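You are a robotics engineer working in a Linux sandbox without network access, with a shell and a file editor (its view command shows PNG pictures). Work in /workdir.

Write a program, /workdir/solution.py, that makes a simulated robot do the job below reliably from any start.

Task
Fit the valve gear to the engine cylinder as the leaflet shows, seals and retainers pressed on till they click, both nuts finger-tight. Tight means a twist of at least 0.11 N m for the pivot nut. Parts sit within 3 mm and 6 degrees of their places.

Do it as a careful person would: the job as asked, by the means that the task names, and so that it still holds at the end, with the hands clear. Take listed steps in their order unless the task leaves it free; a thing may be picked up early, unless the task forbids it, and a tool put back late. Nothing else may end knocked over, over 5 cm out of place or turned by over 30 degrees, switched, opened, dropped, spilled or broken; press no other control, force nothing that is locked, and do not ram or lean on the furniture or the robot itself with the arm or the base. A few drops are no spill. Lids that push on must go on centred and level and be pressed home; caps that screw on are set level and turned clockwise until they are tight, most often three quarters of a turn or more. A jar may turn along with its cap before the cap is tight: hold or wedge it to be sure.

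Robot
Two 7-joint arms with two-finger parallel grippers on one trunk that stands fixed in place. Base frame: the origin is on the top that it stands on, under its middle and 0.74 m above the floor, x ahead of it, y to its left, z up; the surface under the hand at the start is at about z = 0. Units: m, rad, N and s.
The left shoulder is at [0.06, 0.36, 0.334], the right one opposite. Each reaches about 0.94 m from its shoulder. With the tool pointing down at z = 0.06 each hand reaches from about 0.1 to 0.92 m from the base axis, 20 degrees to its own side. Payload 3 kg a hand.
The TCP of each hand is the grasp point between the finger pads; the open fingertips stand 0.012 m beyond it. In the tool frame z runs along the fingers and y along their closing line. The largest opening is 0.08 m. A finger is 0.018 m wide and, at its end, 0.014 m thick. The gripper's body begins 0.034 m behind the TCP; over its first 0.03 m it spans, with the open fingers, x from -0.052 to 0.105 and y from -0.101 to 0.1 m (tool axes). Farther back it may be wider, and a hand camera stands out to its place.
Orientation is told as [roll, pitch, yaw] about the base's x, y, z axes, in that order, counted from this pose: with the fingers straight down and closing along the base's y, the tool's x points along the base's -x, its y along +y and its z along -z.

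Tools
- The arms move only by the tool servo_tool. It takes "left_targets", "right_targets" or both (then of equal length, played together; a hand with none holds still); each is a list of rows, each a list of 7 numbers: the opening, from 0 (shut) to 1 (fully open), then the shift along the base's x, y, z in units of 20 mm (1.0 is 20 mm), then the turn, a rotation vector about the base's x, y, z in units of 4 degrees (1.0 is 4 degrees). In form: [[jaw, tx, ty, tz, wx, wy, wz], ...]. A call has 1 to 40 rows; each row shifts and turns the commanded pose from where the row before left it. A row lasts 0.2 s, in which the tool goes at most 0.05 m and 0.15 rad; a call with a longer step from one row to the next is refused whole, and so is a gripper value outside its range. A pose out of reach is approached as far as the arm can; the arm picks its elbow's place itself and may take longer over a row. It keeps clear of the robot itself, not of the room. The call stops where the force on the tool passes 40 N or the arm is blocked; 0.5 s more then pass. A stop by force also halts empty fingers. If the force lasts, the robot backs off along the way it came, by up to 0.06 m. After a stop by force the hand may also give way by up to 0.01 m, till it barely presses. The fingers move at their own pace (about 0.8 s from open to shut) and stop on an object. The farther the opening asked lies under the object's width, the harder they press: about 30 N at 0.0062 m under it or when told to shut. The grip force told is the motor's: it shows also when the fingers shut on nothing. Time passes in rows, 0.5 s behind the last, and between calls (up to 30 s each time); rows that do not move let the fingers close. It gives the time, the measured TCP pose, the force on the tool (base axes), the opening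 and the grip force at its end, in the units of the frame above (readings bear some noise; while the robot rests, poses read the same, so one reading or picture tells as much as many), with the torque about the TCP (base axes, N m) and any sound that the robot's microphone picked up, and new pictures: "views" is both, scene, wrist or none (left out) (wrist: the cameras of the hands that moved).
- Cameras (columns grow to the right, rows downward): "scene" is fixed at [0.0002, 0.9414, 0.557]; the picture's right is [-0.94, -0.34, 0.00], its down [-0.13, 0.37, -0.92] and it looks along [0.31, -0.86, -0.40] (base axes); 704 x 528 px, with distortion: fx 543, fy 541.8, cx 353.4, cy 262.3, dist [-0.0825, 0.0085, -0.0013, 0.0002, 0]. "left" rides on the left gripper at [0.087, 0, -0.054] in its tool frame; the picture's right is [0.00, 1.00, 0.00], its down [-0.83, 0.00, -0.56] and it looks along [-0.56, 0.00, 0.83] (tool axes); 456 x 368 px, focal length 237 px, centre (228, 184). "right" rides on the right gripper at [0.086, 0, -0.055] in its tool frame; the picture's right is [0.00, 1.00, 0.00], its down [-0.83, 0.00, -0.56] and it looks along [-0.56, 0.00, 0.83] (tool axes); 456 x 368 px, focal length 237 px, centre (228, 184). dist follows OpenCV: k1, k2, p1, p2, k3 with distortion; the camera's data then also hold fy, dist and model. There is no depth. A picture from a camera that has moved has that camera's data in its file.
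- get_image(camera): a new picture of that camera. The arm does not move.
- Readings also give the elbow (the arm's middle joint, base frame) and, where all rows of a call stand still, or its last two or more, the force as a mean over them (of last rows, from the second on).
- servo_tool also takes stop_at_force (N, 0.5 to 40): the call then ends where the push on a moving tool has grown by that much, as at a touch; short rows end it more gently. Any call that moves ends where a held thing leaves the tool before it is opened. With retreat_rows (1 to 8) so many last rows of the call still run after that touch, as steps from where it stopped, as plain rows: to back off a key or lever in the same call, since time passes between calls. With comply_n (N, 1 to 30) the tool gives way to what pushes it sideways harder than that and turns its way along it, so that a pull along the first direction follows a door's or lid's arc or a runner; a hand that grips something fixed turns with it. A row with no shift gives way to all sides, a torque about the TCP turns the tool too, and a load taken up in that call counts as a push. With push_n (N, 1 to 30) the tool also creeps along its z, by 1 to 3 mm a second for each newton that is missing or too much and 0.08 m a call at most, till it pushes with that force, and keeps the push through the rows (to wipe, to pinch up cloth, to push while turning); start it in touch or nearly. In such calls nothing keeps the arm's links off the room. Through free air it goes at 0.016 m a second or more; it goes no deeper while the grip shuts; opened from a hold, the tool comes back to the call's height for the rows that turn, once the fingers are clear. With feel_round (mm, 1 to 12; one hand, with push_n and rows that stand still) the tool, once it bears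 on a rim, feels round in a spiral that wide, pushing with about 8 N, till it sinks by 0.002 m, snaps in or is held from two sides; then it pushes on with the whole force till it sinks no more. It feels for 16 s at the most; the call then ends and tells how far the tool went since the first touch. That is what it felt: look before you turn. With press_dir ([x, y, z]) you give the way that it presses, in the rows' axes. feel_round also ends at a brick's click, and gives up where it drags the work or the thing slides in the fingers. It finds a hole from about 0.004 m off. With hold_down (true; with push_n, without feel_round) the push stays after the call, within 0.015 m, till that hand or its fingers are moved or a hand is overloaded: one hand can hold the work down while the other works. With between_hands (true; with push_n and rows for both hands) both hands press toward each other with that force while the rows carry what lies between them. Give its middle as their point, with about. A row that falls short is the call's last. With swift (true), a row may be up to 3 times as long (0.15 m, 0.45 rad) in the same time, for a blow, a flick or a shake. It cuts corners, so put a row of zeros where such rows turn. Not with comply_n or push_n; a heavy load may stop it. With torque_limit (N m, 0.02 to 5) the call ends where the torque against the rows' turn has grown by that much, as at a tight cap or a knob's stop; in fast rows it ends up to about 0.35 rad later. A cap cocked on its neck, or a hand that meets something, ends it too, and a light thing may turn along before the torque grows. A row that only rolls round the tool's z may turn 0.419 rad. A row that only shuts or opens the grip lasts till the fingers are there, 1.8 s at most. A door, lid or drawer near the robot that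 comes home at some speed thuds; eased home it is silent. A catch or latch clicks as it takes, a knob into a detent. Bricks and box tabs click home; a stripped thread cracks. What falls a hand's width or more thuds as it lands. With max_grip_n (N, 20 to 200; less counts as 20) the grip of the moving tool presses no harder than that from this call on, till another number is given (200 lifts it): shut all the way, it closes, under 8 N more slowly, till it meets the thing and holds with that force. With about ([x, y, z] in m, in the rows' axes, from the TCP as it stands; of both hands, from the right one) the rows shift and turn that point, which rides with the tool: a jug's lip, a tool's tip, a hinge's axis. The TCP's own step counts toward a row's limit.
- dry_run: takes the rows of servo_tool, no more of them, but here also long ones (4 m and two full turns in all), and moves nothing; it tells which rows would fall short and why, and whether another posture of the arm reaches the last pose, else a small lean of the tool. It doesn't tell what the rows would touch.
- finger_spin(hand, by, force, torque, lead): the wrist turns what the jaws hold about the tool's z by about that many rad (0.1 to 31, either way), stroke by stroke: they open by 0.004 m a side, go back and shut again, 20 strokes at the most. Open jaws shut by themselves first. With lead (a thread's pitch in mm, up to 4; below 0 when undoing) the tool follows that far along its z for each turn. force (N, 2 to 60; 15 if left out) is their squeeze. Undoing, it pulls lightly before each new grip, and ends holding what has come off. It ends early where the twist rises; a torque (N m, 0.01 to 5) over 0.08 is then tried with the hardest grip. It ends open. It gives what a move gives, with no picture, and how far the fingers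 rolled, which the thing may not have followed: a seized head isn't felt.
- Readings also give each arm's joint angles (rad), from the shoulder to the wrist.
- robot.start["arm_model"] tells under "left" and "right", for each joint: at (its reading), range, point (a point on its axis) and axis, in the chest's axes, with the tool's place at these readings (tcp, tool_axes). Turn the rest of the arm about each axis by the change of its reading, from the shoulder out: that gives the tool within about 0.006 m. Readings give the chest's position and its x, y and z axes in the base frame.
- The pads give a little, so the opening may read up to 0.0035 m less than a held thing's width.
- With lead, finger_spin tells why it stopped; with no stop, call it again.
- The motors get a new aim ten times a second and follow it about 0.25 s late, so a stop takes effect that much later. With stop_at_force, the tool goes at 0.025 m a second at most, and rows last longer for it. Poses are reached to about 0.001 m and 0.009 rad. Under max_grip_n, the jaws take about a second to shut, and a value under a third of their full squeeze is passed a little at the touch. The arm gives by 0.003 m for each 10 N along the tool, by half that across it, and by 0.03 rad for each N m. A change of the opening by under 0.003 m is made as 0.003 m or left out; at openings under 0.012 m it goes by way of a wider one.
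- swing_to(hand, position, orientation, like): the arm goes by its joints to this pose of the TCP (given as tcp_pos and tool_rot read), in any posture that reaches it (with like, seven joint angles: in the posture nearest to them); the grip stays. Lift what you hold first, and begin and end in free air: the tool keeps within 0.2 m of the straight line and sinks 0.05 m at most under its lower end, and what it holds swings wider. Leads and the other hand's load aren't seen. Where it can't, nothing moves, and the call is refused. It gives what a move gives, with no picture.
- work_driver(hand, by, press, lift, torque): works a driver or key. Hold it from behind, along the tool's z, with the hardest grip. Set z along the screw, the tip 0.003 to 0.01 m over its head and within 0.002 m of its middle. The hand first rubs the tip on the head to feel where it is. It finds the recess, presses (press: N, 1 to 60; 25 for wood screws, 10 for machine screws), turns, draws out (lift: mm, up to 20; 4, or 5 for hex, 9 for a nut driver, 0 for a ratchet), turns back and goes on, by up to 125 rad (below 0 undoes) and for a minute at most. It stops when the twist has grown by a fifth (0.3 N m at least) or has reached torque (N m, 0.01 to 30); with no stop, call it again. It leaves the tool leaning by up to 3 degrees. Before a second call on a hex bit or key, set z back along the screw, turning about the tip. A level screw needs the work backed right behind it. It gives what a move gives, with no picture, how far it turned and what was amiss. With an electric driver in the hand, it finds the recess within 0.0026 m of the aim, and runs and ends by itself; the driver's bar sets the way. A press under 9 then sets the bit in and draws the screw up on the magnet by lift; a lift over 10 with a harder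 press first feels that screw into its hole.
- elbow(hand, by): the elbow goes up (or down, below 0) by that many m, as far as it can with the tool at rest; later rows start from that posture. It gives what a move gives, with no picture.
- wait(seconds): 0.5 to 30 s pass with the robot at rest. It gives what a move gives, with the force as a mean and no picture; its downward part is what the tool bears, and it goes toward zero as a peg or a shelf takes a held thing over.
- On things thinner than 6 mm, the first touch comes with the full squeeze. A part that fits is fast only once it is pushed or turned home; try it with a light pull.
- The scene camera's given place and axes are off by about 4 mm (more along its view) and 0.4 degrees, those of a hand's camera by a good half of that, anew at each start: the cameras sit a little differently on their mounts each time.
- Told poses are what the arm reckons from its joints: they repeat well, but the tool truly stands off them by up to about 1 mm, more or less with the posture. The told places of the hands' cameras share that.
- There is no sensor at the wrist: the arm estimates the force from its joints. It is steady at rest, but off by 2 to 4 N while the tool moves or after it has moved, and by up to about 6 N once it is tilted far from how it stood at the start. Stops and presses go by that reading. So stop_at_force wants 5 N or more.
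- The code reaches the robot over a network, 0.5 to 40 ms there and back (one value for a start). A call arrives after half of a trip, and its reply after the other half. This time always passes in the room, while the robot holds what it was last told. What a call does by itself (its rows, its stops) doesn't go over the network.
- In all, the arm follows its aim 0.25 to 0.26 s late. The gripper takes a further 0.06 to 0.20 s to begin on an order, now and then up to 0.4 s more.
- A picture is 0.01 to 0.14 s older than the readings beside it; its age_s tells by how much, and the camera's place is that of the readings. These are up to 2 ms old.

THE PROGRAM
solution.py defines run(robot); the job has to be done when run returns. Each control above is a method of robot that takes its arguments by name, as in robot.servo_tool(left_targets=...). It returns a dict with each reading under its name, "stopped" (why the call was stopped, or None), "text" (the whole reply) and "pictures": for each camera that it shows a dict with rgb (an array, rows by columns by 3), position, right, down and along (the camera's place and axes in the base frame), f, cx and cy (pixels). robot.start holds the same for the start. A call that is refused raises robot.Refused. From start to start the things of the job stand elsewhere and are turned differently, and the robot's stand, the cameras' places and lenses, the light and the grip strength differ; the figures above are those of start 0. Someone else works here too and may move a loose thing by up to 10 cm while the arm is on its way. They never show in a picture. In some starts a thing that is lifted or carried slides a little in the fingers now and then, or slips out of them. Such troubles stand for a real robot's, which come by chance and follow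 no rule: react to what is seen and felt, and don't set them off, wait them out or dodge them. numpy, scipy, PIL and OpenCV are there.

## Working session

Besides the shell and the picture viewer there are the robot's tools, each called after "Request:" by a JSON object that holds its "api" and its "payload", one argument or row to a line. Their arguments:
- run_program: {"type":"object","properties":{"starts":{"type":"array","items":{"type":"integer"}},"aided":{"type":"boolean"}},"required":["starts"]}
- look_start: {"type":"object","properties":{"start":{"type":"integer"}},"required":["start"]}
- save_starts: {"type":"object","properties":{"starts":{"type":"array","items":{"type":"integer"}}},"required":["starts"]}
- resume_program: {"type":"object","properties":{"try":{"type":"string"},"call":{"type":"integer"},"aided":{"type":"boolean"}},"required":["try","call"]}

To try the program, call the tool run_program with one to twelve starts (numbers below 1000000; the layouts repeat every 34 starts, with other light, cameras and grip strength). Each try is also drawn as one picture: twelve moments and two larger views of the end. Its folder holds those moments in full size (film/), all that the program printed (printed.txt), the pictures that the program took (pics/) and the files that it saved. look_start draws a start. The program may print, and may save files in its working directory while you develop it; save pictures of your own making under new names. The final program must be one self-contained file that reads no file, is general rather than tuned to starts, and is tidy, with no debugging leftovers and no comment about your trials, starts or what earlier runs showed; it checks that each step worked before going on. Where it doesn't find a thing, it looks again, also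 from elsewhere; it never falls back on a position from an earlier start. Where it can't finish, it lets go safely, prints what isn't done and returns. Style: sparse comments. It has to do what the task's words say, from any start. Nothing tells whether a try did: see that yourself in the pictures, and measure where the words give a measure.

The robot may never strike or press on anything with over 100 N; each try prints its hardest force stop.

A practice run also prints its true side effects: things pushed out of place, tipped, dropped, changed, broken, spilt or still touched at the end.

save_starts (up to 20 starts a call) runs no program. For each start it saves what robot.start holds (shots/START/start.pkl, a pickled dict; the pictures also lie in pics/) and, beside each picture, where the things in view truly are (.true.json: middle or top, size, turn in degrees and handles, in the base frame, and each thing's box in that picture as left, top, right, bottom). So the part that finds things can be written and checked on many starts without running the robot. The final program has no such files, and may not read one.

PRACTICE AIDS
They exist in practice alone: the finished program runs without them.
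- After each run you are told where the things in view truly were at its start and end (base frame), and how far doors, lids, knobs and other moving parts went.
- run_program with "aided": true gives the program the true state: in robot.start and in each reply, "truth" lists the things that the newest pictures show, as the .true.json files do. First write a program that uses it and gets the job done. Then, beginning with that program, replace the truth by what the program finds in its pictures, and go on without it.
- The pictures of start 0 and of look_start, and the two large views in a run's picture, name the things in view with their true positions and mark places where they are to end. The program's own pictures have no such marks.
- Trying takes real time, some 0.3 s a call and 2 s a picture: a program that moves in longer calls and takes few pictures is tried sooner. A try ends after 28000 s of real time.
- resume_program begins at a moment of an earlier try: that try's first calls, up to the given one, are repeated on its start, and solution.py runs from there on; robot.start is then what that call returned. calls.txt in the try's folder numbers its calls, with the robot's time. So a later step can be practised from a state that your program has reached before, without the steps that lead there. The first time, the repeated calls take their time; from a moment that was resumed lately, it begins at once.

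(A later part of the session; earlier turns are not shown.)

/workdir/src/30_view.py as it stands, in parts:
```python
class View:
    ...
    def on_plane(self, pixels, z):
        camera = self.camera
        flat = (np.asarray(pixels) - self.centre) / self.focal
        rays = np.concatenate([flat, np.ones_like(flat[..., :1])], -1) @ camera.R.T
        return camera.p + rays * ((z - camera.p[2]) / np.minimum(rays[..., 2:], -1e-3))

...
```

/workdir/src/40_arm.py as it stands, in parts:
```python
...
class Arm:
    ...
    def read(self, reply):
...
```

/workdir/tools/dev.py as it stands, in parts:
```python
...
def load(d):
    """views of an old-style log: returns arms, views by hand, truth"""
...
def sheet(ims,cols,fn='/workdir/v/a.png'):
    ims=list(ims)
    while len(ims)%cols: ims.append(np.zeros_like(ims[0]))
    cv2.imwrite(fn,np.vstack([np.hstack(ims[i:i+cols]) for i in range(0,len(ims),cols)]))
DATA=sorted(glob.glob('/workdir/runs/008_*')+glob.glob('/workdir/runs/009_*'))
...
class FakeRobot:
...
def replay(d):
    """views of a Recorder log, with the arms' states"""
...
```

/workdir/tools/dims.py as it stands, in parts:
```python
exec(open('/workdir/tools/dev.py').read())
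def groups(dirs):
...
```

```bash
cd /workdir && cat src/60_job.py; echo ------; cat tools/aid.py tools/rec.py tools/dev.py tools/mk.sh; echo -----; cat /tmp/drop.py; echo ----; cat /tmp/body.py
```

```text
class Job:
    def __init__(self, robot):
        self.robot = robot
        self.arms = [Arm(robot, "left"), Arm(robot, "right")]
        self.bench = Bench()
        self.planner = Planner(self.bench, self.arms)
        self.busy = self.arms[1]

    def travel(self, arm, joints, pose=None):
        """Swings the arm from free air to free air, once the other one is out of the way."""
        if arm is not self.busy:
            self.travel(self.busy, HOME)
            self.busy = arm
        other = self.planner.other(arm)
        solid = np.r_[self.bench.solid(), other.body.solid(other.joints)]
        least = min(0.01, *[self.planner.leeway(arm, end, solid) - 0.003 for end in (arm.joints, joints)])
        stops = self.planner.way(arm, arm.joints, joints, solid, least)
        if not stops:
            raise Trouble("no free way for the arm")
        for via in stops[:-1]:
            arm.swing(via)
        arm.swing(joints, pose)

    def visit(self, *wishes):
        """Takes a picture from the first open viewpoint, if there is one."""
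        found = self.planner.viewpoint(*wishes)
        if not found:
            return []
        arm, path, joints = found
        self.travel(arm, joints, path[0])
        if arm.jaw < WIDEST:
            arm.grip(WIDEST)
        if path[1:] and arm.reaches(path[1:]):
            arm.go(*path[1:], stop_at_force=15) if 0 else arm.go(path[-1])
        view = arm.look()
        if path[1:]:
            arm.go(path[0])
        return [view]

    def calibrate(self, arm):
        engine, solid, views = self.bench.engine, self.planner.obstacles(arm), []
        arm.grip(WIDEST)
        for yaw, lean, roll in ((0, 0.5, 0), (-1, 0.1, 0), (0, 0.1, 0.3), (1, 0.1, 0), (0, 0, 0), (2, 0.1, 0), (-2, 0.1, 0)):
            for extra, back in itertools.product((0, 0.25, -0.25), (0, 0.03)):
                pose = engine @ Pose((0, 0, 0.225), attitude(yaw, lean + extra, roll))
                pose = pose.shifted(turn(0, 0, engine.yaw + yaw) @ (0.035 - back, 0, 0))
                joints, cost = self.planner.route(arm, [pose], WIDEST, solid)
                if cost < 1.0:
                    self.travel(arm, joints, pose)
                    views.append(arm.look())
                    break
            if len(views) == 5:
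                break
        arm.fix, arm.engine, support = calibrate(engine, views)
        say('calib', arm.name, arm.fix.p * 1000, turn_of(arm.fix.R) * 1000, (arm.engine.p - engine.p) * 1000, arm.engine.yaw * 1000, support)

    def pick(self, thing, grasp):
        arm, kind, planned = grasp.arm, thing.kind, thing.pose
        arm.jaw = grasp.opening
        self.travel(arm, grasp.joints, grasp.path[0])
        if not arm.reaches(grasp.path[1:]):
            self.planner.barred.append((arm, grasp.tool))
            raise Trouble("the arm can't get down there")
        views = []
        for pose in grasp.path[1:]:
            lift = pose.p[2] - grasp.tool.p[2]
            if lift < 0.03:
                break
            if abs(lift - 0.09) < 0.001 or abs(lift - 0.035) < 0.001:
                if not arm.move(thing.pose @ planned.inverse() @ pose):
                    raise Trouble("the hand met something")
                views.append(arm.look())
                thing.pose, support = sight_thing(thing, views)
                say(' see', (thing.pose.p - planned.p) * 1000, np.degrees(wrap(thing.pose.yaw - planned.yaw)), support)
                if support[-1] < 0.25:
                    arm.move(grasp.path[0])
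                    self.survey()
                    raise Trouble("the part is not there")
            else:
                arm.move(thing.pose @ planned.inverse() @ pose)
        tool = thing.pose @ planned.inverse() @ grasp.tool
        arm.move(tool.raised(0.008), step=0.005, stop_at_force=10)
        arm.move(tool, step=0.002, stop_at_force=10)
        views.append(arm.look())
        thing.pose, support = sight_thing(thing, views)
        slip = (arm.pose.inverse()(thing.pose.p) - grasp.held.p)
        say(' at', slip * 1000, support, arm.stopped)
        arm.grip(0)
        arm.load = Thing(kind, grasp.held.shifted(slip * (1, 0, 1)))
        arm.load.pose, support = sight_load(kind, arm.load.pose, arm.look(), (0.0007, 0.0005, 0.0002, 0.003, 0.005, 0.02))
        say(' held', arm.opening, arm.load.pose.p * 1000, turn_of(arm.load.pose.R @ grasp.held.R.T) * 1000, support)
        say('  truth', self.held_truth(arm))
        self.bench.loose.remove(thing)
        if kind is ROD:
            arm.move(arm.aim.raised(0.045), step=0.01)
        arm.move(*[pose for pose in grasp.path[::-1] if pose.p[2] > arm.aim.p[2] + 0.02])

    def set_down(self, arm):
        """Stands the held part on a free spot from which it can be fitted."""
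        kind, held = arm.load.kind, arm.load.pose
        solid = self.planner.obstacles(arm)
        everything = np.r_[solid, arm.body.stand]
        low = everything[everything[:, 2] - everything[:, 3] < 0.04]
        tall = everything[(everything[:, 2] + everything[:, 3] > 0.045) & (everything[:, 2] < 0.2)]
        spots = self.bench.engine(block(range(-200, 141, 20), range(-340, 341, 20), (0,)))
        room = np.minimum(*[np.min(cdist(spots[:, :2], some[:, :2]) - some[:, 3], 1) * scale
                            for some, scale in ((low, 1 / 0.06), (tall, 1 / 0.13))])
        merit = np.minimum(room, 1.1) - 0.3 * norm(spots - arm.pose.p)
        merit -= 5 * np.maximum(0.33 - np.min([norm((spots - each.body.shoulder)[:, :2]) for each in self.arms], 0), 0)
        for spot in spots[np.argsort(-merit)[:40]]:
            for yaw in (0, 0.8, -0.8, 1.57, -1.57, np.pi):
                thing = Thing(kind, Pose.flat(*spot[:2], arm.engine.p[2], yaw))
                path = descent(thing.pose @ held.inverse(), travel_height(kind))
                joints, cost = self.planner.route(arm, path, arm.opening + 0.012, solid)
                if cost < 0.8 and all(self.planner.direct_grasp(thing, side, arm) for side in self.sides(kind)[:1]):
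                    self.travel(arm, joints, path[0])
                    arm.move(path[-2])
                    arm.move(path[-1].raised(-0.0005), step=0.002, stop_at_force=7)
                    arm.grip(arm.opening + 0.012)
                    arm.load = None
                    self.bench.loose.append(thing)
                    arm.move(path[-3], path[0])
                    say(' staged', spot)
                    return
        raise Trouble("no free spot on the bench")

    def sides(self, kind):
        return [side for side in SIDES if (kind, side) not in self.bench.fitted]

    def fit(self, arm, side):
        kind, engine = arm.load.kind, arm.engine
        yaw, joints, _ = self.planner.fitting(arm, kind, side, arm.load.pose)

        def tool(height):
            return engine @ kind.place(side, height) @ Pose.flat(0, 0, 0, yaw) @ arm.load.pose.inverse()

        top = tool(0).raised(travel_height(kind) - tool(0).p[2])
        self.travel(arm, joints, top)
        views = []
        for lift in (0.045, 0.012):
            arm.move(tool(kind.entry + lift))
            views.append(arm.look())
            views[-1].cover(views[-1].tool(arm.load.solid[:, :3]), margin=int(2200 * arm.load.solid[0, 3]) + 4)
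        engine, support = sight_engine(engine, views, self.bench.fitted)
        before = arm.load.pose
        arm.load.pose, held = sight_load(kind, before, views[-1], (0.0007, 0.0005, 0.0002, 0.003, 0.005, 0.02))
        say(' engine', (engine.p - arm.engine.p) * 1000, support, 'load', (arm.load.pose.p - before.p) * 1000, held)
        say('  truth', self.held_truth(arm))
        arm.settle(tool(kind.entry + 0.003))

        def report(what):
            foot = (engine @ kind.place(side, 0)).inverse()(arm.pose(arm.load.pose.p))
            say('  ', what, foot * 1000, arm.force, arm.opening, [line[:50] for line in extra(arm)])

        report('settled')
        offset = arm.aim.p - tool(kind.entry + 0.003).p
        if kind is NUT:
            arm.move(tool(kind.entry - 0.008).shifted(offset), step=0.001, stop_at_force=6)
            report('on')
            arm.look()
            for _ in range(5):
                arm.read(self.robot.finger_spin(hand=arm.name, by=31, force=15, torque=0.2, lead=1.25))
                report('spun')
                arm.aim, arm.jaw = arm.pose, arm.opening
                arm.look()
                if 'twist' in arm.text:
                    break
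        else:
            arm.move(tool(kind.entry - 0.007).shifted(offset), step=0.001, stop_at_force=7)
            report('in')
            if arm.stopped:
                arm.play([arm.aim] * 2, push_n=10, feel_round=3)
                report('felt')
            arm.move(arm.aim.raised(tool(kind.rest + 0.006).p[2] - arm.aim.p[2]), step=0.004, stop_at_force=12)
            report('down')
            snaps = kind in (SEAL, RETAINER)
            arm.move(arm.aim.raised(tool(kind.rest - (0.015 if snaps else 0.008)).p[2] - arm.aim.p[2]), step=0.001, stop_at_force=30 if snaps else 7)
            report('home')
            heard = 'heard' in arm.text
            arm.grip(kind.width + 0.005)
            if snaps and not heard:
                over = (engine @ kind.place(side, kind.rest + kind.height + 0.012) @ Pose((0, 0, 0), turn(0, 0, yaw) @ FINGERS_DOWN))
                over = over.shifted((arm.pose.p - tool(0).p) * (0.5, 0.5, 0))
                for _ in range(2):
                    arm.move(over.raised(0.007), step=0.005)
                    arm.grip(0.009)
                    arm.move(over.raised(-0.016), step=0.001, stop_at_force=38)
                    say('   pressed', (arm.pose.p - over.p) * 1000, arm.opening, [line[:50] for line in extra(arm)])
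                    if 'heard' in arm.text:
                        break
                arm.move(over.raised(0.007), step=0.005)
                arm.grip(0.016)
        arm.load = None
        self.bench.fitted.append((kind, side))
        arm.move(arm.aim.raised(0.04), step=0.01)
        arm.look()
        say('  end', [(t['name'][-6:], np.array(t['centre']) * 1000 - self.bench.engine.p * 1000, t['tilt'], t['yaw']) for t in self.robot.truth if NAMES.get(t['name']) is kind and norm(t['centre'] - arm.pose.p) < .15])
        arm.move(top)

    def step(self, kind, side):
        for _ in range(6):
            things = [thing for thing in self.bench.loose if thing.kind is kind]
            for planning in (lambda thing: self.planner.direct_grasp(thing, side, self.busy), self.planner.any_grasp):
                plans = [(thing, planning(thing)) for thing in things]
                plans = [plan for plan in plans if plan[1]]
                if plans:
                    break
            thing, grasp = plans[0]
            say(kind.name, side, grasp.arm.name, grasp.direct, thing.pose.p * 1000, 'lean %.2f' % np.arcsin(grasp.tool.R[2, 0]))
            try:
                self.pick(thing, grasp)
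            except Trouble as trouble:
                say('TROUBLE', trouble)
                continue
            if grasp.direct:
                return self.fit(grasp.arm, side)
            self.set_down(grasp.arm)
------


NAMES={"valve stem seal":SEAL,"valve spring":SPRING,"spring retainer":RETAINER,"push rod":ROD,"rocker arm":ROCKER,"pivot nut":NUT}
def truth_thing(t):
    k=NAMES[t['name']]; yaw=np.radians(t['yaw']+(90 if k is ROCKER else 0))
    return Thing(k,Pose.flat(*t['centre'][:2],.006 if k is ROD else 0,yaw))
def truth_bench(T):
    T=list({(t['name'],*t['centre']):t for t in T}.values())
    rods=[t['centre'] for t in T if t['name']=='push rod']
    if len(rods)<2: return None
    b=Bench(); r=np.mean(rods,0)
    b.engine=Pose((r[0]-.08,r[1]+.2,0)); b.holder=Pose((r[0],r[1],0))
    for t in T:
        if t['name'] in NAMES: b.loose.append(truth_thing(t))
        if t['name']=='leaflet' and abs(t['centre'][1]-b.engine.p[1])<.45: b.leaflet=Pose.flat(*t['centre'][:2],0,np.radians(t['yaw']+90))@Pose((-.094,0,0))
    return b


import pickle
class Recorder:
    def __init__(s, robot):
        s._r = robot; s.start = robot.start; s.Refused = robot.Refused; s.log = []; s.truth = robot.start.get('truth')
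    def __getattr__(s, name):
        def call(**k):
            o = getattr(s._r, name)(**k); s.log.append((name, k, o))
            odd=[l[:130] for l in o['text'].split('\n') if not l.startswith(('t:','left_','right_','chest','left joints','right joints','stopped: None','taken','every row','fingers rolled','strokes','heard: snap')) and not any(w in l for w in('as much as was asked','since the first touch','it sank and bears','twist at the wrist'))]
            if odd: say('   !!',len(s.log)-1,name,odd)
            if o.get('truth'): s.truth = o['truth']
            return o
        return call
    def save(s): pickle.dump((s.start, s.log), open('rec.pkl', 'wb'))
np.set_printoptions(precision=2, suppress=True, linewidth=170)
_f = open('log.txt', 'w')
def say(*a): print(*a, file=_f, flush=True)
def extra(arm): return [l for l in arm.text.split('\n') if not l.startswith(('t:','left_','right_','chest','left joints','right joints','stopped: None'))]
import glob,pickle,json,os,sys
import numpy as np
src=''.join(open(f).read() for f in sorted(glob.glob('/workdir/src/*.py')))
exec(compile(src,'src','exec'),globals())
np.set_printoptions(precision=2,suppress=True,linewidth=170)
class FakeArm:
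    def __init__(s,start,h):
        s.name=h; s.opening=.08; s.fix=Pose()
        tool=Pose(start[h+'_tcp_pos'],Rotation.from_euler('xyz',start[h+'_tool_rot']).as_matrix()@FINGERS_DOWN)
        s.mount=tool.inverse()@camera_pose(start['pictures'][h])
def load(d):
    """views of an old-style log: returns arms, views by hand, truth"""
    n=int(d.rstrip('/').split('start')[-1]); st=pickle.load(open(f'/workdir/shots/{n}/start.pkl','rb'))
    arms={h:FakeArm(st,h) for h in('left','right')}; V={'left':[],'right':[]}; T={}
    for name,k,o in pickle.load(open(d+'/log.pkl','rb')):
        for h in arms:
            if h+'_grip_width' in o: arms[h].opening=o[h+'_grip_width']
        for h,p in o.get('pictures',{}).items():
            if h in V: V[h].append(View(p,arms[h])); V[h][-1].truth=o.get('truth')
        for t in o.get('truth',[]): T[(t['name'],*t['centre'])]=t
    return arms,V,list(T.values())
def engine_truth(T):
    r=np.mean([t['centre'] for t in T if t['name']=='push rod'],0); return np.array([r[0]-.08,r[1]+.2,0])
def draw(view,items,centre=None,half=90,sc=4,gam=1):
    """items: (shape, pose in camera)"""
    c=view.pixels(items[0][1](centre if centre is not None else [0,0,0])).astype(int)
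    x0,y0=np.clip(c-half,0,view.size-2*half)
    im=(255*(view.rgb[y0:y0+2*half,x0:x0+2*half,::-1]/255)**gam).astype(np.uint8)
    im=cv2.resize(im,None,fx=sc,fy=sc,interpolation=cv2.INTER_CUBIC)
    for sh,pl in items:
        rows=sh.edges(pl.inverse().p); px=view.pixels(pl(rows[:,:3])); ok=view.sees(px)
        for p,o in zip((px-[x0,y0]+.5)*sc-.5,ok): cv2.circle(im,tuple(np.int32(p*8)),8,(0,255,0) if o else (255,0,255),-1,cv2.LINE_AA,3)
    return im
def sheet(ims,cols,fn='/workdir/v/a.png'):
    ims=list(ims)
    while len(ims)%cols: ims.append(np.zeros_like(ims[0]))
    cv2.imwrite(fn,np.vstack([np.hstack(ims[i:i+cols]) for i in range(0,len(ims),cols)]))
DATA=sorted(glob.glob('/workdir/runs/008_*')+glob.glob('/workdir/runs/009_*'))
exec(open('/workdir/tools/aid.py').read())
class FakeRobot:
    def __init__(s,n): s.start=pickle.load(open(f'/workdir/shots/{n}/start.pkl','rb')) if isinstance(n,int) else n
def shot_truth(n): return [t for f in glob.glob(f'/workdir/shots/{n}/**/*.true.json',recursive=True) for t in (lambda j:j if isinstance(j,list) else j.get('things',j))(json.load(open(f)))]
def replay(d):
    """views of a Recorder log, with the arms' states"""
    st,log=pickle.load(open(d+'/rec.pkl','rb')); rb=FakeRobot(st); arms={h:Arm(rb,h) for h in('left','right')}; V=[]; T=st.get('truth')
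    for i,(n,k,o) in enumerate(log):
        for h,a in arms.items():
            if h+'_tcp_pos' in o: a.read(o)
        for h,p in o.get('pictures',{}).items():
            if h in arms:
                v=View(p,arms[h]); v.truth=o.get('truth'); v.state={h:(a.pose,a.joints) for h,a in arms.items()}; v.i=i; V.append(v)
    return arms,V,log
cd /workdir; cat src/*.py tools/aid.py tools/rec.py ${1:-/tmp/body.py} > solution.py; python3 -c "import ast;ast.parse(open('solution.py').read())"
-----

def aided_bench(job):
    robot=job.robot; L,R=job.arms; T=list(robot.start['truth'])
    for y in(.35,-.05):
        job.visit([L],np.array([.33,y,0]),(.5,),(0,.4,-.4),(.6,)); T+=robot.truth
    job.bench.__dict__.update(truth_bench(T).__dict__)
def survey_views(job,arm,ys,turned=0):
    V=[]
    for y,x in itertools.product(ys,(-.13,.13)):
        V+=job.visit([arm],job.bench.engine((x,y,0)),(.33,.4),np.array([0,.6,-.6,1.3,-1.3,2.2,-2.2,3.1])+turned,(.6,.35,.1,.8))
    return V
def inspect_views(job,p):
    V=[]; arms=sorted(job.arms,key=lambda a:a is not job.busy)
    for yaws in((0,.5,-.5,1,-1,2,-2,3),(1.6,-1.6,2.3,-2.3,3.1,1,-1)):
        V+=job.visit(arms,p,(.16,.2,.25,.3),np.array(yaws)+(V[0].tool.yaw-np.pi if V else 0),(.3,.6,0))
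    return V
def run(robot):
    robot=Recorder(robot); job=Job(robot); L,R=job.arms; rng=np.random.default_rng(int(robot.start['pictures']['scene']['rgb'].sum())%1000)
    def mark(*a): robot.log.append(('mark',a,{'text':''})); say(*a)
    try:
        aided_bench(job); E=job.bench.engine.p
        mark('calL'); job.calibrate(L); mark('survey'); survey_views(job,L,(.25,0)); mark('calR'); job.calibrate(R); mark('survey'); survey_views(job,R,(0,-.25))
        spots=[(x,y) for x in(-.12,-.04) for y in(-.32,-.24,-.16,.15,.22,.3)]; rng.shuffle(spots)
        for th in list(job.bench.loose)[::-1]:
            g=job.planner.direct_grasp(th,21,job.busy)
            if not g: continue
            try:
                mark('pick',th.kind.name); job.pick(th,g); arm=g.arm
                for k,sp in enumerate(spots):
                    P=Pose(E+(*sp,travel_height(th.kind)),attitude(0,rng.uniform(-.3,.3))); j,c=job.planner.route(arm,[P],.03,job.planner.obstacles(arm))
                    if c<1: job.travel(arm,j,P); spots.pop(k); break
                arm.let_go(.02); robot.wait(seconds=2)
            except Trouble as t: say('TROUBLE',t); arm.load=None; arm.move(arm.aim.raised(max(0,.25-arm.aim.p[2])))
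        job.bench.loose=[]; T=[]
        mark('survey2')
        for arm,ys in sorted(((L,(.25,0)),(R,(0,-.25))),key=lambda a:a[0] is not job.busy):
            n=len(robot.log); survey_views(job,arm,ys); T+=[t for _,_,o in robot.log[n:] for t in o.get('truth',[])]
        T=list({(t['name'],*np.round(t['centre'],2)):t for t in T if t['name'] in NAMES}.values())
        for t in T:
            mark('inspect',t['name'],np.round((np.array(t['centre'])-E)*1000),t['tilt'],t['yaw'])
            if -.02<t['centre'][2]<.05: inspect_views(job,np.array(t['centre']))
    except Exception:
        import traceback; say(traceback.format_exc())
    finally: robot.save()
Job.survey=lambda job:None
Job.held_truth=lambda job,arm:None
----

def aided_survey(job):
    T=[]; robot=job.robot; L=job.busy; E=job.bench.engine.p if job.bench.engine else np.array([.34,.1,0])
    for c in((.33,.22,.5),(.33,-.15,.5),(.42,0,.5)):
        P=Pose(np.array(c)+(0,E[1],0),attitude(0,.6 if c[0]<.4 else .1)); P=P.shifted(-P.R@L.mount.p); j=job.planner.route(L,[P],.08,job.planner.obstacles(L))[0]
        if j is not None: job.travel(L,P,j); L.look(); T+=robot.truth
    T=list({(t['name'],*np.round(t['centre'],2)):t for t in T}.values())
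    return T
def resurvey(job):
    T=aided_survey(job); new=[truth_thing(t) for t in T if t['name'] in NAMES and t['centre'][2]<.075]
    for t in new:
        if not any(o.kind is t.kind and norm(o.pose.p-t.pose.p)<.005 for o in job.bench.loose):
            gone=[o for o in job.bench.loose if o.kind is t.kind and not any(norm(o.pose.p-n.pose.p)<.005 for n in new)]
            say('new',t.kind.name,t.pose.p*1000,[g.pose.p*1000 for g in gone])
            if gone: job.bench.loose.remove(gone[0])
            job.bench.loose.append(t)
Job.survey=resurvey
def held_truth(job,arm):
    T=[t for t in job.robot.truth if NAMES.get(t['name']) is arm.load.kind]
    if not T: return None
    t=min(T,key=lambda t:norm(t['centre']-arm.pose(arm.load.middle))); return (arm.pose.inverse()(t['centre'])-arm.load.middle)*1000,t['tilt'],arm.opening
Job.held_truth=held_truth
def run(robot):
    robot=Recorder(robot); job=Job(robot); L,R=job.arms
    try:
        T=list(robot.start['truth'])
        R.swing(R.home,HOME)
        T+=aided_survey(job)
        b=truth_bench(T); job.bench.__dict__.update(b.__dict__)
        say(len(b.loose))
        job.calibrate(L); job.calibrate(R)
        for kind in KINDS:
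            for side in SIDES: job.step(kind,side)
        job.busy.look()
        job.travel(job.busy,job.busy.home,HOME)
    except Exception:
        import traceback; say(traceback.format_exc())
    finally: robot.save()
```

```bash
cd /workdir && ls runs | tail -8; cat runs/020_start34/log.txt | cut -c1-200 | head -80
```

```text
018_start12
018_start17
018_start3
018_start6
018_start7
019_start17
020_start34
020_start55
calL
calib left [-0.8   0.23 -0.1 ] [ 0.51 -1.63 -1.45] [ 0.86 -0.12 -0.5 ] 7.986126145197868 [0.49 0.71 0.78 0.77 0.73]
survey
calR
calib right [ 1.11  1.08 -3.01] [ 3.72 -0.65 -3.03] [ 0.73 -0.17 -1.89] -5.978115158127621 [0.54 0.57 0.45 0.62 0.54]
survey
pick nut
 see [ 1.04  0.08 -0.18] 23.4929954120619 [0.75]
 see [ 0.7  -0.82 -0.32] 33.35743074605551 [0.43 0.77]
 at [-0.42 -0.11  0.  ] [0.5  0.78 0.78] 
 held 0.0153 [-0.65  0.43 20.98] [-0.06  0.3  -0.94] 0.7622666891338212
  truth None
   !! 68 servo_tool ['heard: thud']
pick seal
 see [ 0.44  0.03 -0.12] 0.0 [0.72]
 see [ 0.74  0.1  -0.75] 0.0 [0.74 0.74]
 at [-0.15  0.07  0.36] [0.73 0.71 0.31] 
 held 0.0139 [-0.25 -0.04 13.36] [-0.02  0.02  0.01] 0.140533883818105
  truth None
   !! 86 servo_tool ['heard: thud']
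pick nut
 see [-0.27  0.87 -0.22] -22.355075218036667 [0.62]
 see [-0.22  0.71 -0.1 ] -27.490529185315275 [0.65 0.77]
 at [-10.28  -7.2   11.89] [0.64 0.73 0.63] stopped in row 9 (right hand): the force on the tool changed by as much as was asked; the commanded pose now lies on the row's line, as far along as the too
 held 0.0 [-10.31   0.08  32.89] [-0.07 -0.07 -0.44] 0.04287550593981175
  truth None
TROUBLE the nut slipped out of the fingers
pick retainer
 see [-0.35  0.61  0.14] 0.0 [0.56]
 see [-0.51  0.75  0.57] 0.0 [0.54 0.4 ]
 at [-0.24 -0.23  1.31] [0.56 0.28 0.48] 
 held 0.0238 [ 0.14  0.25 15.34] [-0.22 -0.17 -0.09] 0.45656379080359427
  truth None
   !! 122 servo_tool ['heard: thud']
pick seal
 see [ 0.35 -0.04 -0.07] 0.0 [0.65]
 see [ 1.25 -0.13 -0.5 ] 0.0 [0.36 0.53]
 at [-1.13 -0.12  0.67] [0.62 0.35 0.48] 
 held 0.0136 [-1.79 -0.17 13.59] [ 0.03 -0.24  0.3 ] 0.13495963026821067
  truth None
   !! 140 servo_tool ['heard: thud']
pick rocker arm
 see [ 1.38  0.38 -0.11] -0.35475054062618827 [0.6]
 see [ 1.87  0.62 -0.16] -0.0037973473526271163 [0.58 0.63]
 at [0.28 0.67 0.43] [0.58 0.6  0.61] 
 held 0.0173 [ 0.23 -0.   15.41] [ 0.02  0.39 -6.1 ] 0.6577120250125592
  truth None
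   !! 161 servo_tool ['heard: thud']
pick push rod
 see [ 1.22 -1.26  0.01] 0.0 [0.33]
 see [ 1.28 -1.18  0.03] 0.0 [0.31 0.39]
 at [-0.48  0.46  0.24] [0.29 0.41 0.24] 
 held 0.0054 [ -0.6    0.2  122.23] [-0.25 -0.   -0.13] 0.30017697410542793
  truth None
   !! 180 servo_tool ['heard: thud']
pick spring
 see [-0.31 -0.85  0.04] 0.0 [0.76]
 see [-0.41 -0.74 -0.72] 0.0 [0.81 0.67]
 at [-0.37 -0.2   0.53] [0.81 0.66 0.5 ] 
 held 0.0228 [-0.45  0.23 32.53] [-0.12 -0.61 -0.13] 0.45610481977082623
  truth None
   !! 198 servo_tool ['heard: thud']
pick rocker arm
 see [-0.4  -0.76 -0.1 ] -0.1048656748947922 [0.63]
 see [-0.41 -0.58 -0.38] 0.05979076259674168 [0.64 0.5 ]
 at [-1.77  0.76 12.48] [0.64 0.35 0.52] stopped in row 4 (right hand): the force on the tool changed by as much as was asked; the commanded pose now lies on the row's line, as far along as the tool g
 held 0.0 [-2.28  0.32 27.45] [-0.16  0.11 15.86] 0.23529610453517977
  truth None
TROUBLE the rocker arm slipped out of the fingers
pick push rod
TROUBLE the rocker arm slipped out of the fingers
pick spring
TROUBLE the rocker arm slipped out of the fingers
survey2
Traceback (most recent call last):
  File "solution.py", line 1271, in run
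    n=len(robot.log); survey_views(job,arm,ys); T+=[t for _,_,o in robot.log[n:] for t in o.get('truth',[])]
                      ~~~~~~~~~~~~^^^^^^^^^^^^
  File "solution.py", line 1244, in survey_views
    V+=job.visit([arm],job.bench.engine((x,y,0)),(.33,.4),np.array([0,.6,-.6,1.3,-1.3,2.2,-2.2,3.1])+turned,(.6,.35,.1,.8))
```

```bash
cd /workdir && cat > /tmp/s1.py <<'E'
exec(open('/workdir/tools/dev.py').read())
arms,V,log=replay('/workdir/runs/020_start55')
marks=[(i,k) for i,(n,k,o) in enumerate(log) if n=='mark']
for i,k in marks: print(i,k)
ins=[m for m in marks if m[1][0]=='inspect']
ims=[]
for (i,k),(j,_) in zip(ins,ins[1:]+[(10**6,0)]):
    for v in V:
        if i<v.i<j:
            c=v.on_plane(v.centre,0); p=np.array([228,184])
            im=v.rgb[184-60:184+60,228-60:228+60,::-1].astype(np.uint8)
            ims.append(cv2.resize(im,None,fx=2.2,fy=2.2,interpolation=cv2.INTER_CUBIC))
sheet(ims,6)
E
OMP_NUM_THREADS=1 python3 /tmp/s1.py
```

```text
8 ('calL',)
20 ('survey',)
29 ('calR',)
44 ('survey',)
53 ('pick', 'nut')
71 ('pick', 'retainer')
89 ('pick', 'seal')
109 ('pick', 'nut')
127 ('pick', 'retainer')
145 ('pick', 'seal')
165 ('pick', 'rocker arm')
183 ('pick', 'push rod')
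197 ('pick', 'spring')
215 ('pick', 'rocker arm')
233 ('pick', 'push rod')
241 ('pick', 'spring')
258 ('survey2',)
279 ('inspect', 'valve spring', array([ 41., 239.,  17.]), 0, -96.0)
290 ('inspect', 'push rod', array([  80., -176.,   71.]), 0, -90.0)
291 ('inspect', 'rocker arm', array([-128.,  153.,   16.]), 32, 75.0)
304 ('inspect', 'valve spring', array([-88., 146.,  12.]), 90, 91.0)
317 ('inspect', 'push rod', array([  80., -224.,   71.]), 0, -90.0)
318 ('inspect', 'rocker arm', array([ -38., -316.,    7.]), 0, -91.0)
331 ('inspect', 'valve stem seal', array([-19., 146.,   7.]), 90, 61.0)
343 ('inspect', 'spring retainer', array([-230., -302.,    5.]), 0, 31.0)
357 ('inspect', 'pivot nut', array([-281., -245.,    8.]), 90, 150.0)
368 ('inspect', 'valve stem seal', array([ 45., -95.,   6.]), 0, 143.0)
379 ('inspect', 'spring retainer', array([   6., -334.,   13.]), 90, 177.0)
391 ('inspect', 'pivot nut', array([-43., 220.,   8.]), 0, -30.0)
```

View /workdir/v/a.png

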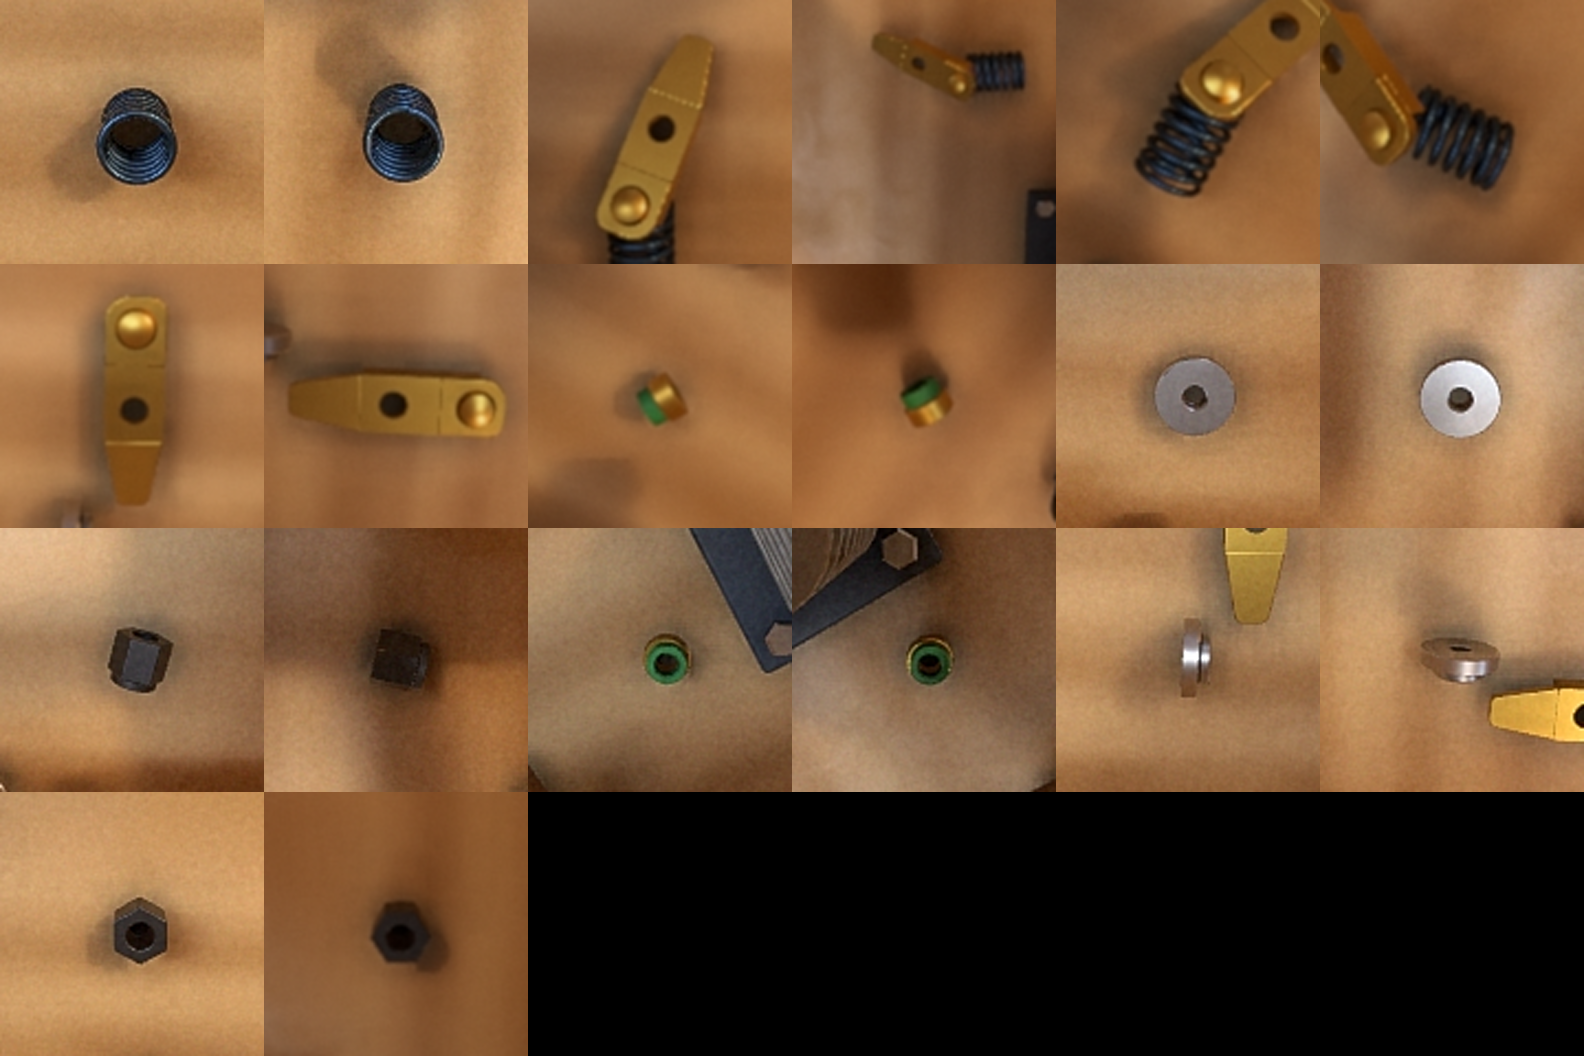

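```bash
cd /workdir && cat > /tmp/s2.py <<'E'
exec(open('/workdir/tools/dev.py').read())
arms,V,log=replay('/workdir/runs/020_start55')
print([v.i for v in V][:22])
W=[v for v in V if v.i<8 or 20<v.i<29 or 44<v.i<53]
st=pickle.load(open('/workdir/runs/020_start55/rec.pkl','rb'))[0]
ims=[v.rgb[...,::-1].astype(np.uint8) for v in W]+[st['pictures'][h]['rgb'][...,::-1] for h in('left','right')]
sheet(ims,4)
E
OMP_NUM_THREADS=1 python3 /tmp/s2.py
```

```text
[4, 7, 11, 13, 15, 17, 19, 22, 24, 26, 28, 35, 37, 39, 41, 43, 46, 48, 50, 52, 58, 61]
```

View /workdir/v/a.png

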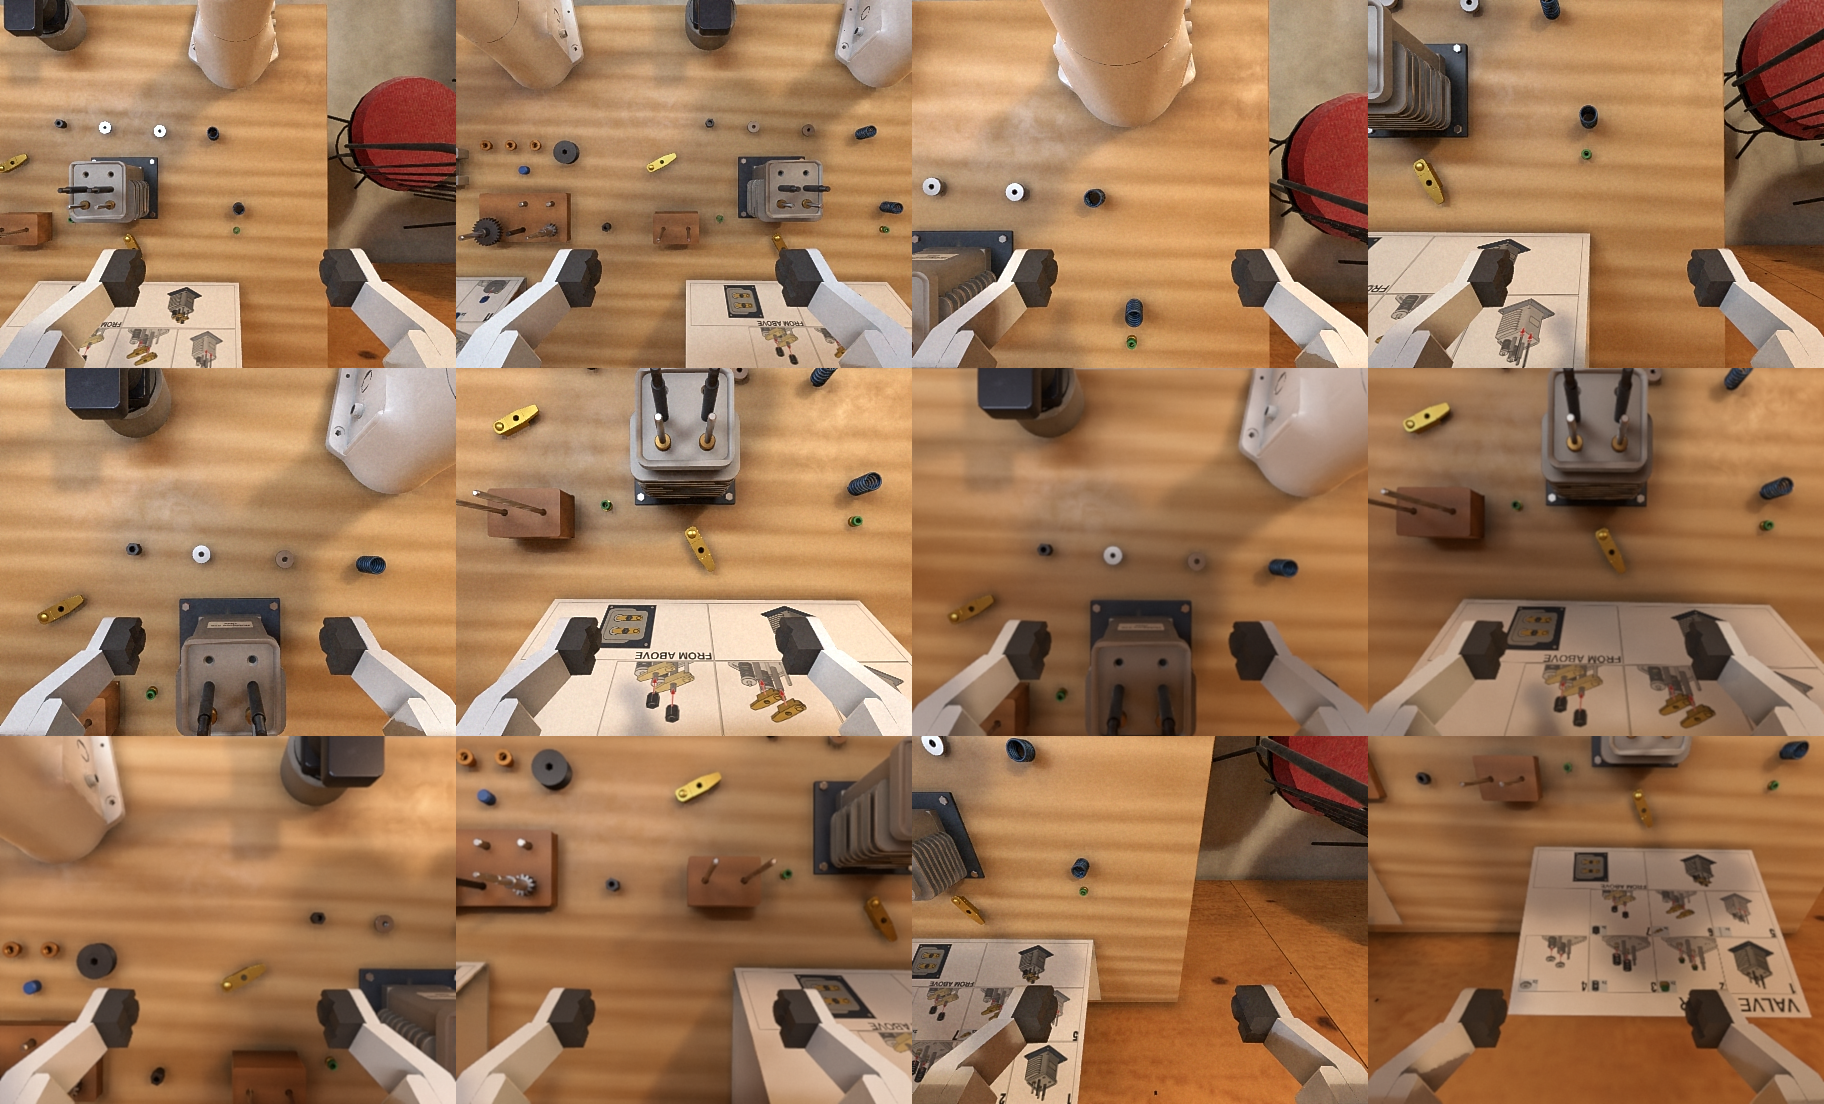

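```bash
cd /workdir && cat > /tmp/s3.py <<'E'
exec(open('/workdir/tools/dev.py').read())
ims=[]
for n in range(34):
    st=FakeRobot(n).start
    ims.append(cv2.resize(st['pictures']['left']['rgb'][...,::-1],None,fx=.5,fy=.5,interpolation=cv2.INTER_AREA))
sheet(ims,7)
print(DATA)
E
OMP_NUM_THREADS=1 python3 /tmp/s3.py
```

```text
['/workdir/runs/008_start1', '/workdir/runs/008_start4', '/workdir/runs/009_start0', '/workdir/runs/009_start12', '/workdir/runs/009_start16', '/workdir/runs/009_start17', '/workdir/runs/009_start18', '/workdir/runs/009_start2', '/workdir/runs/009_start25', '/workdir/runs/009_start31', '/workdir/runs/009_start6', '/workdir/runs/009_start8']
```

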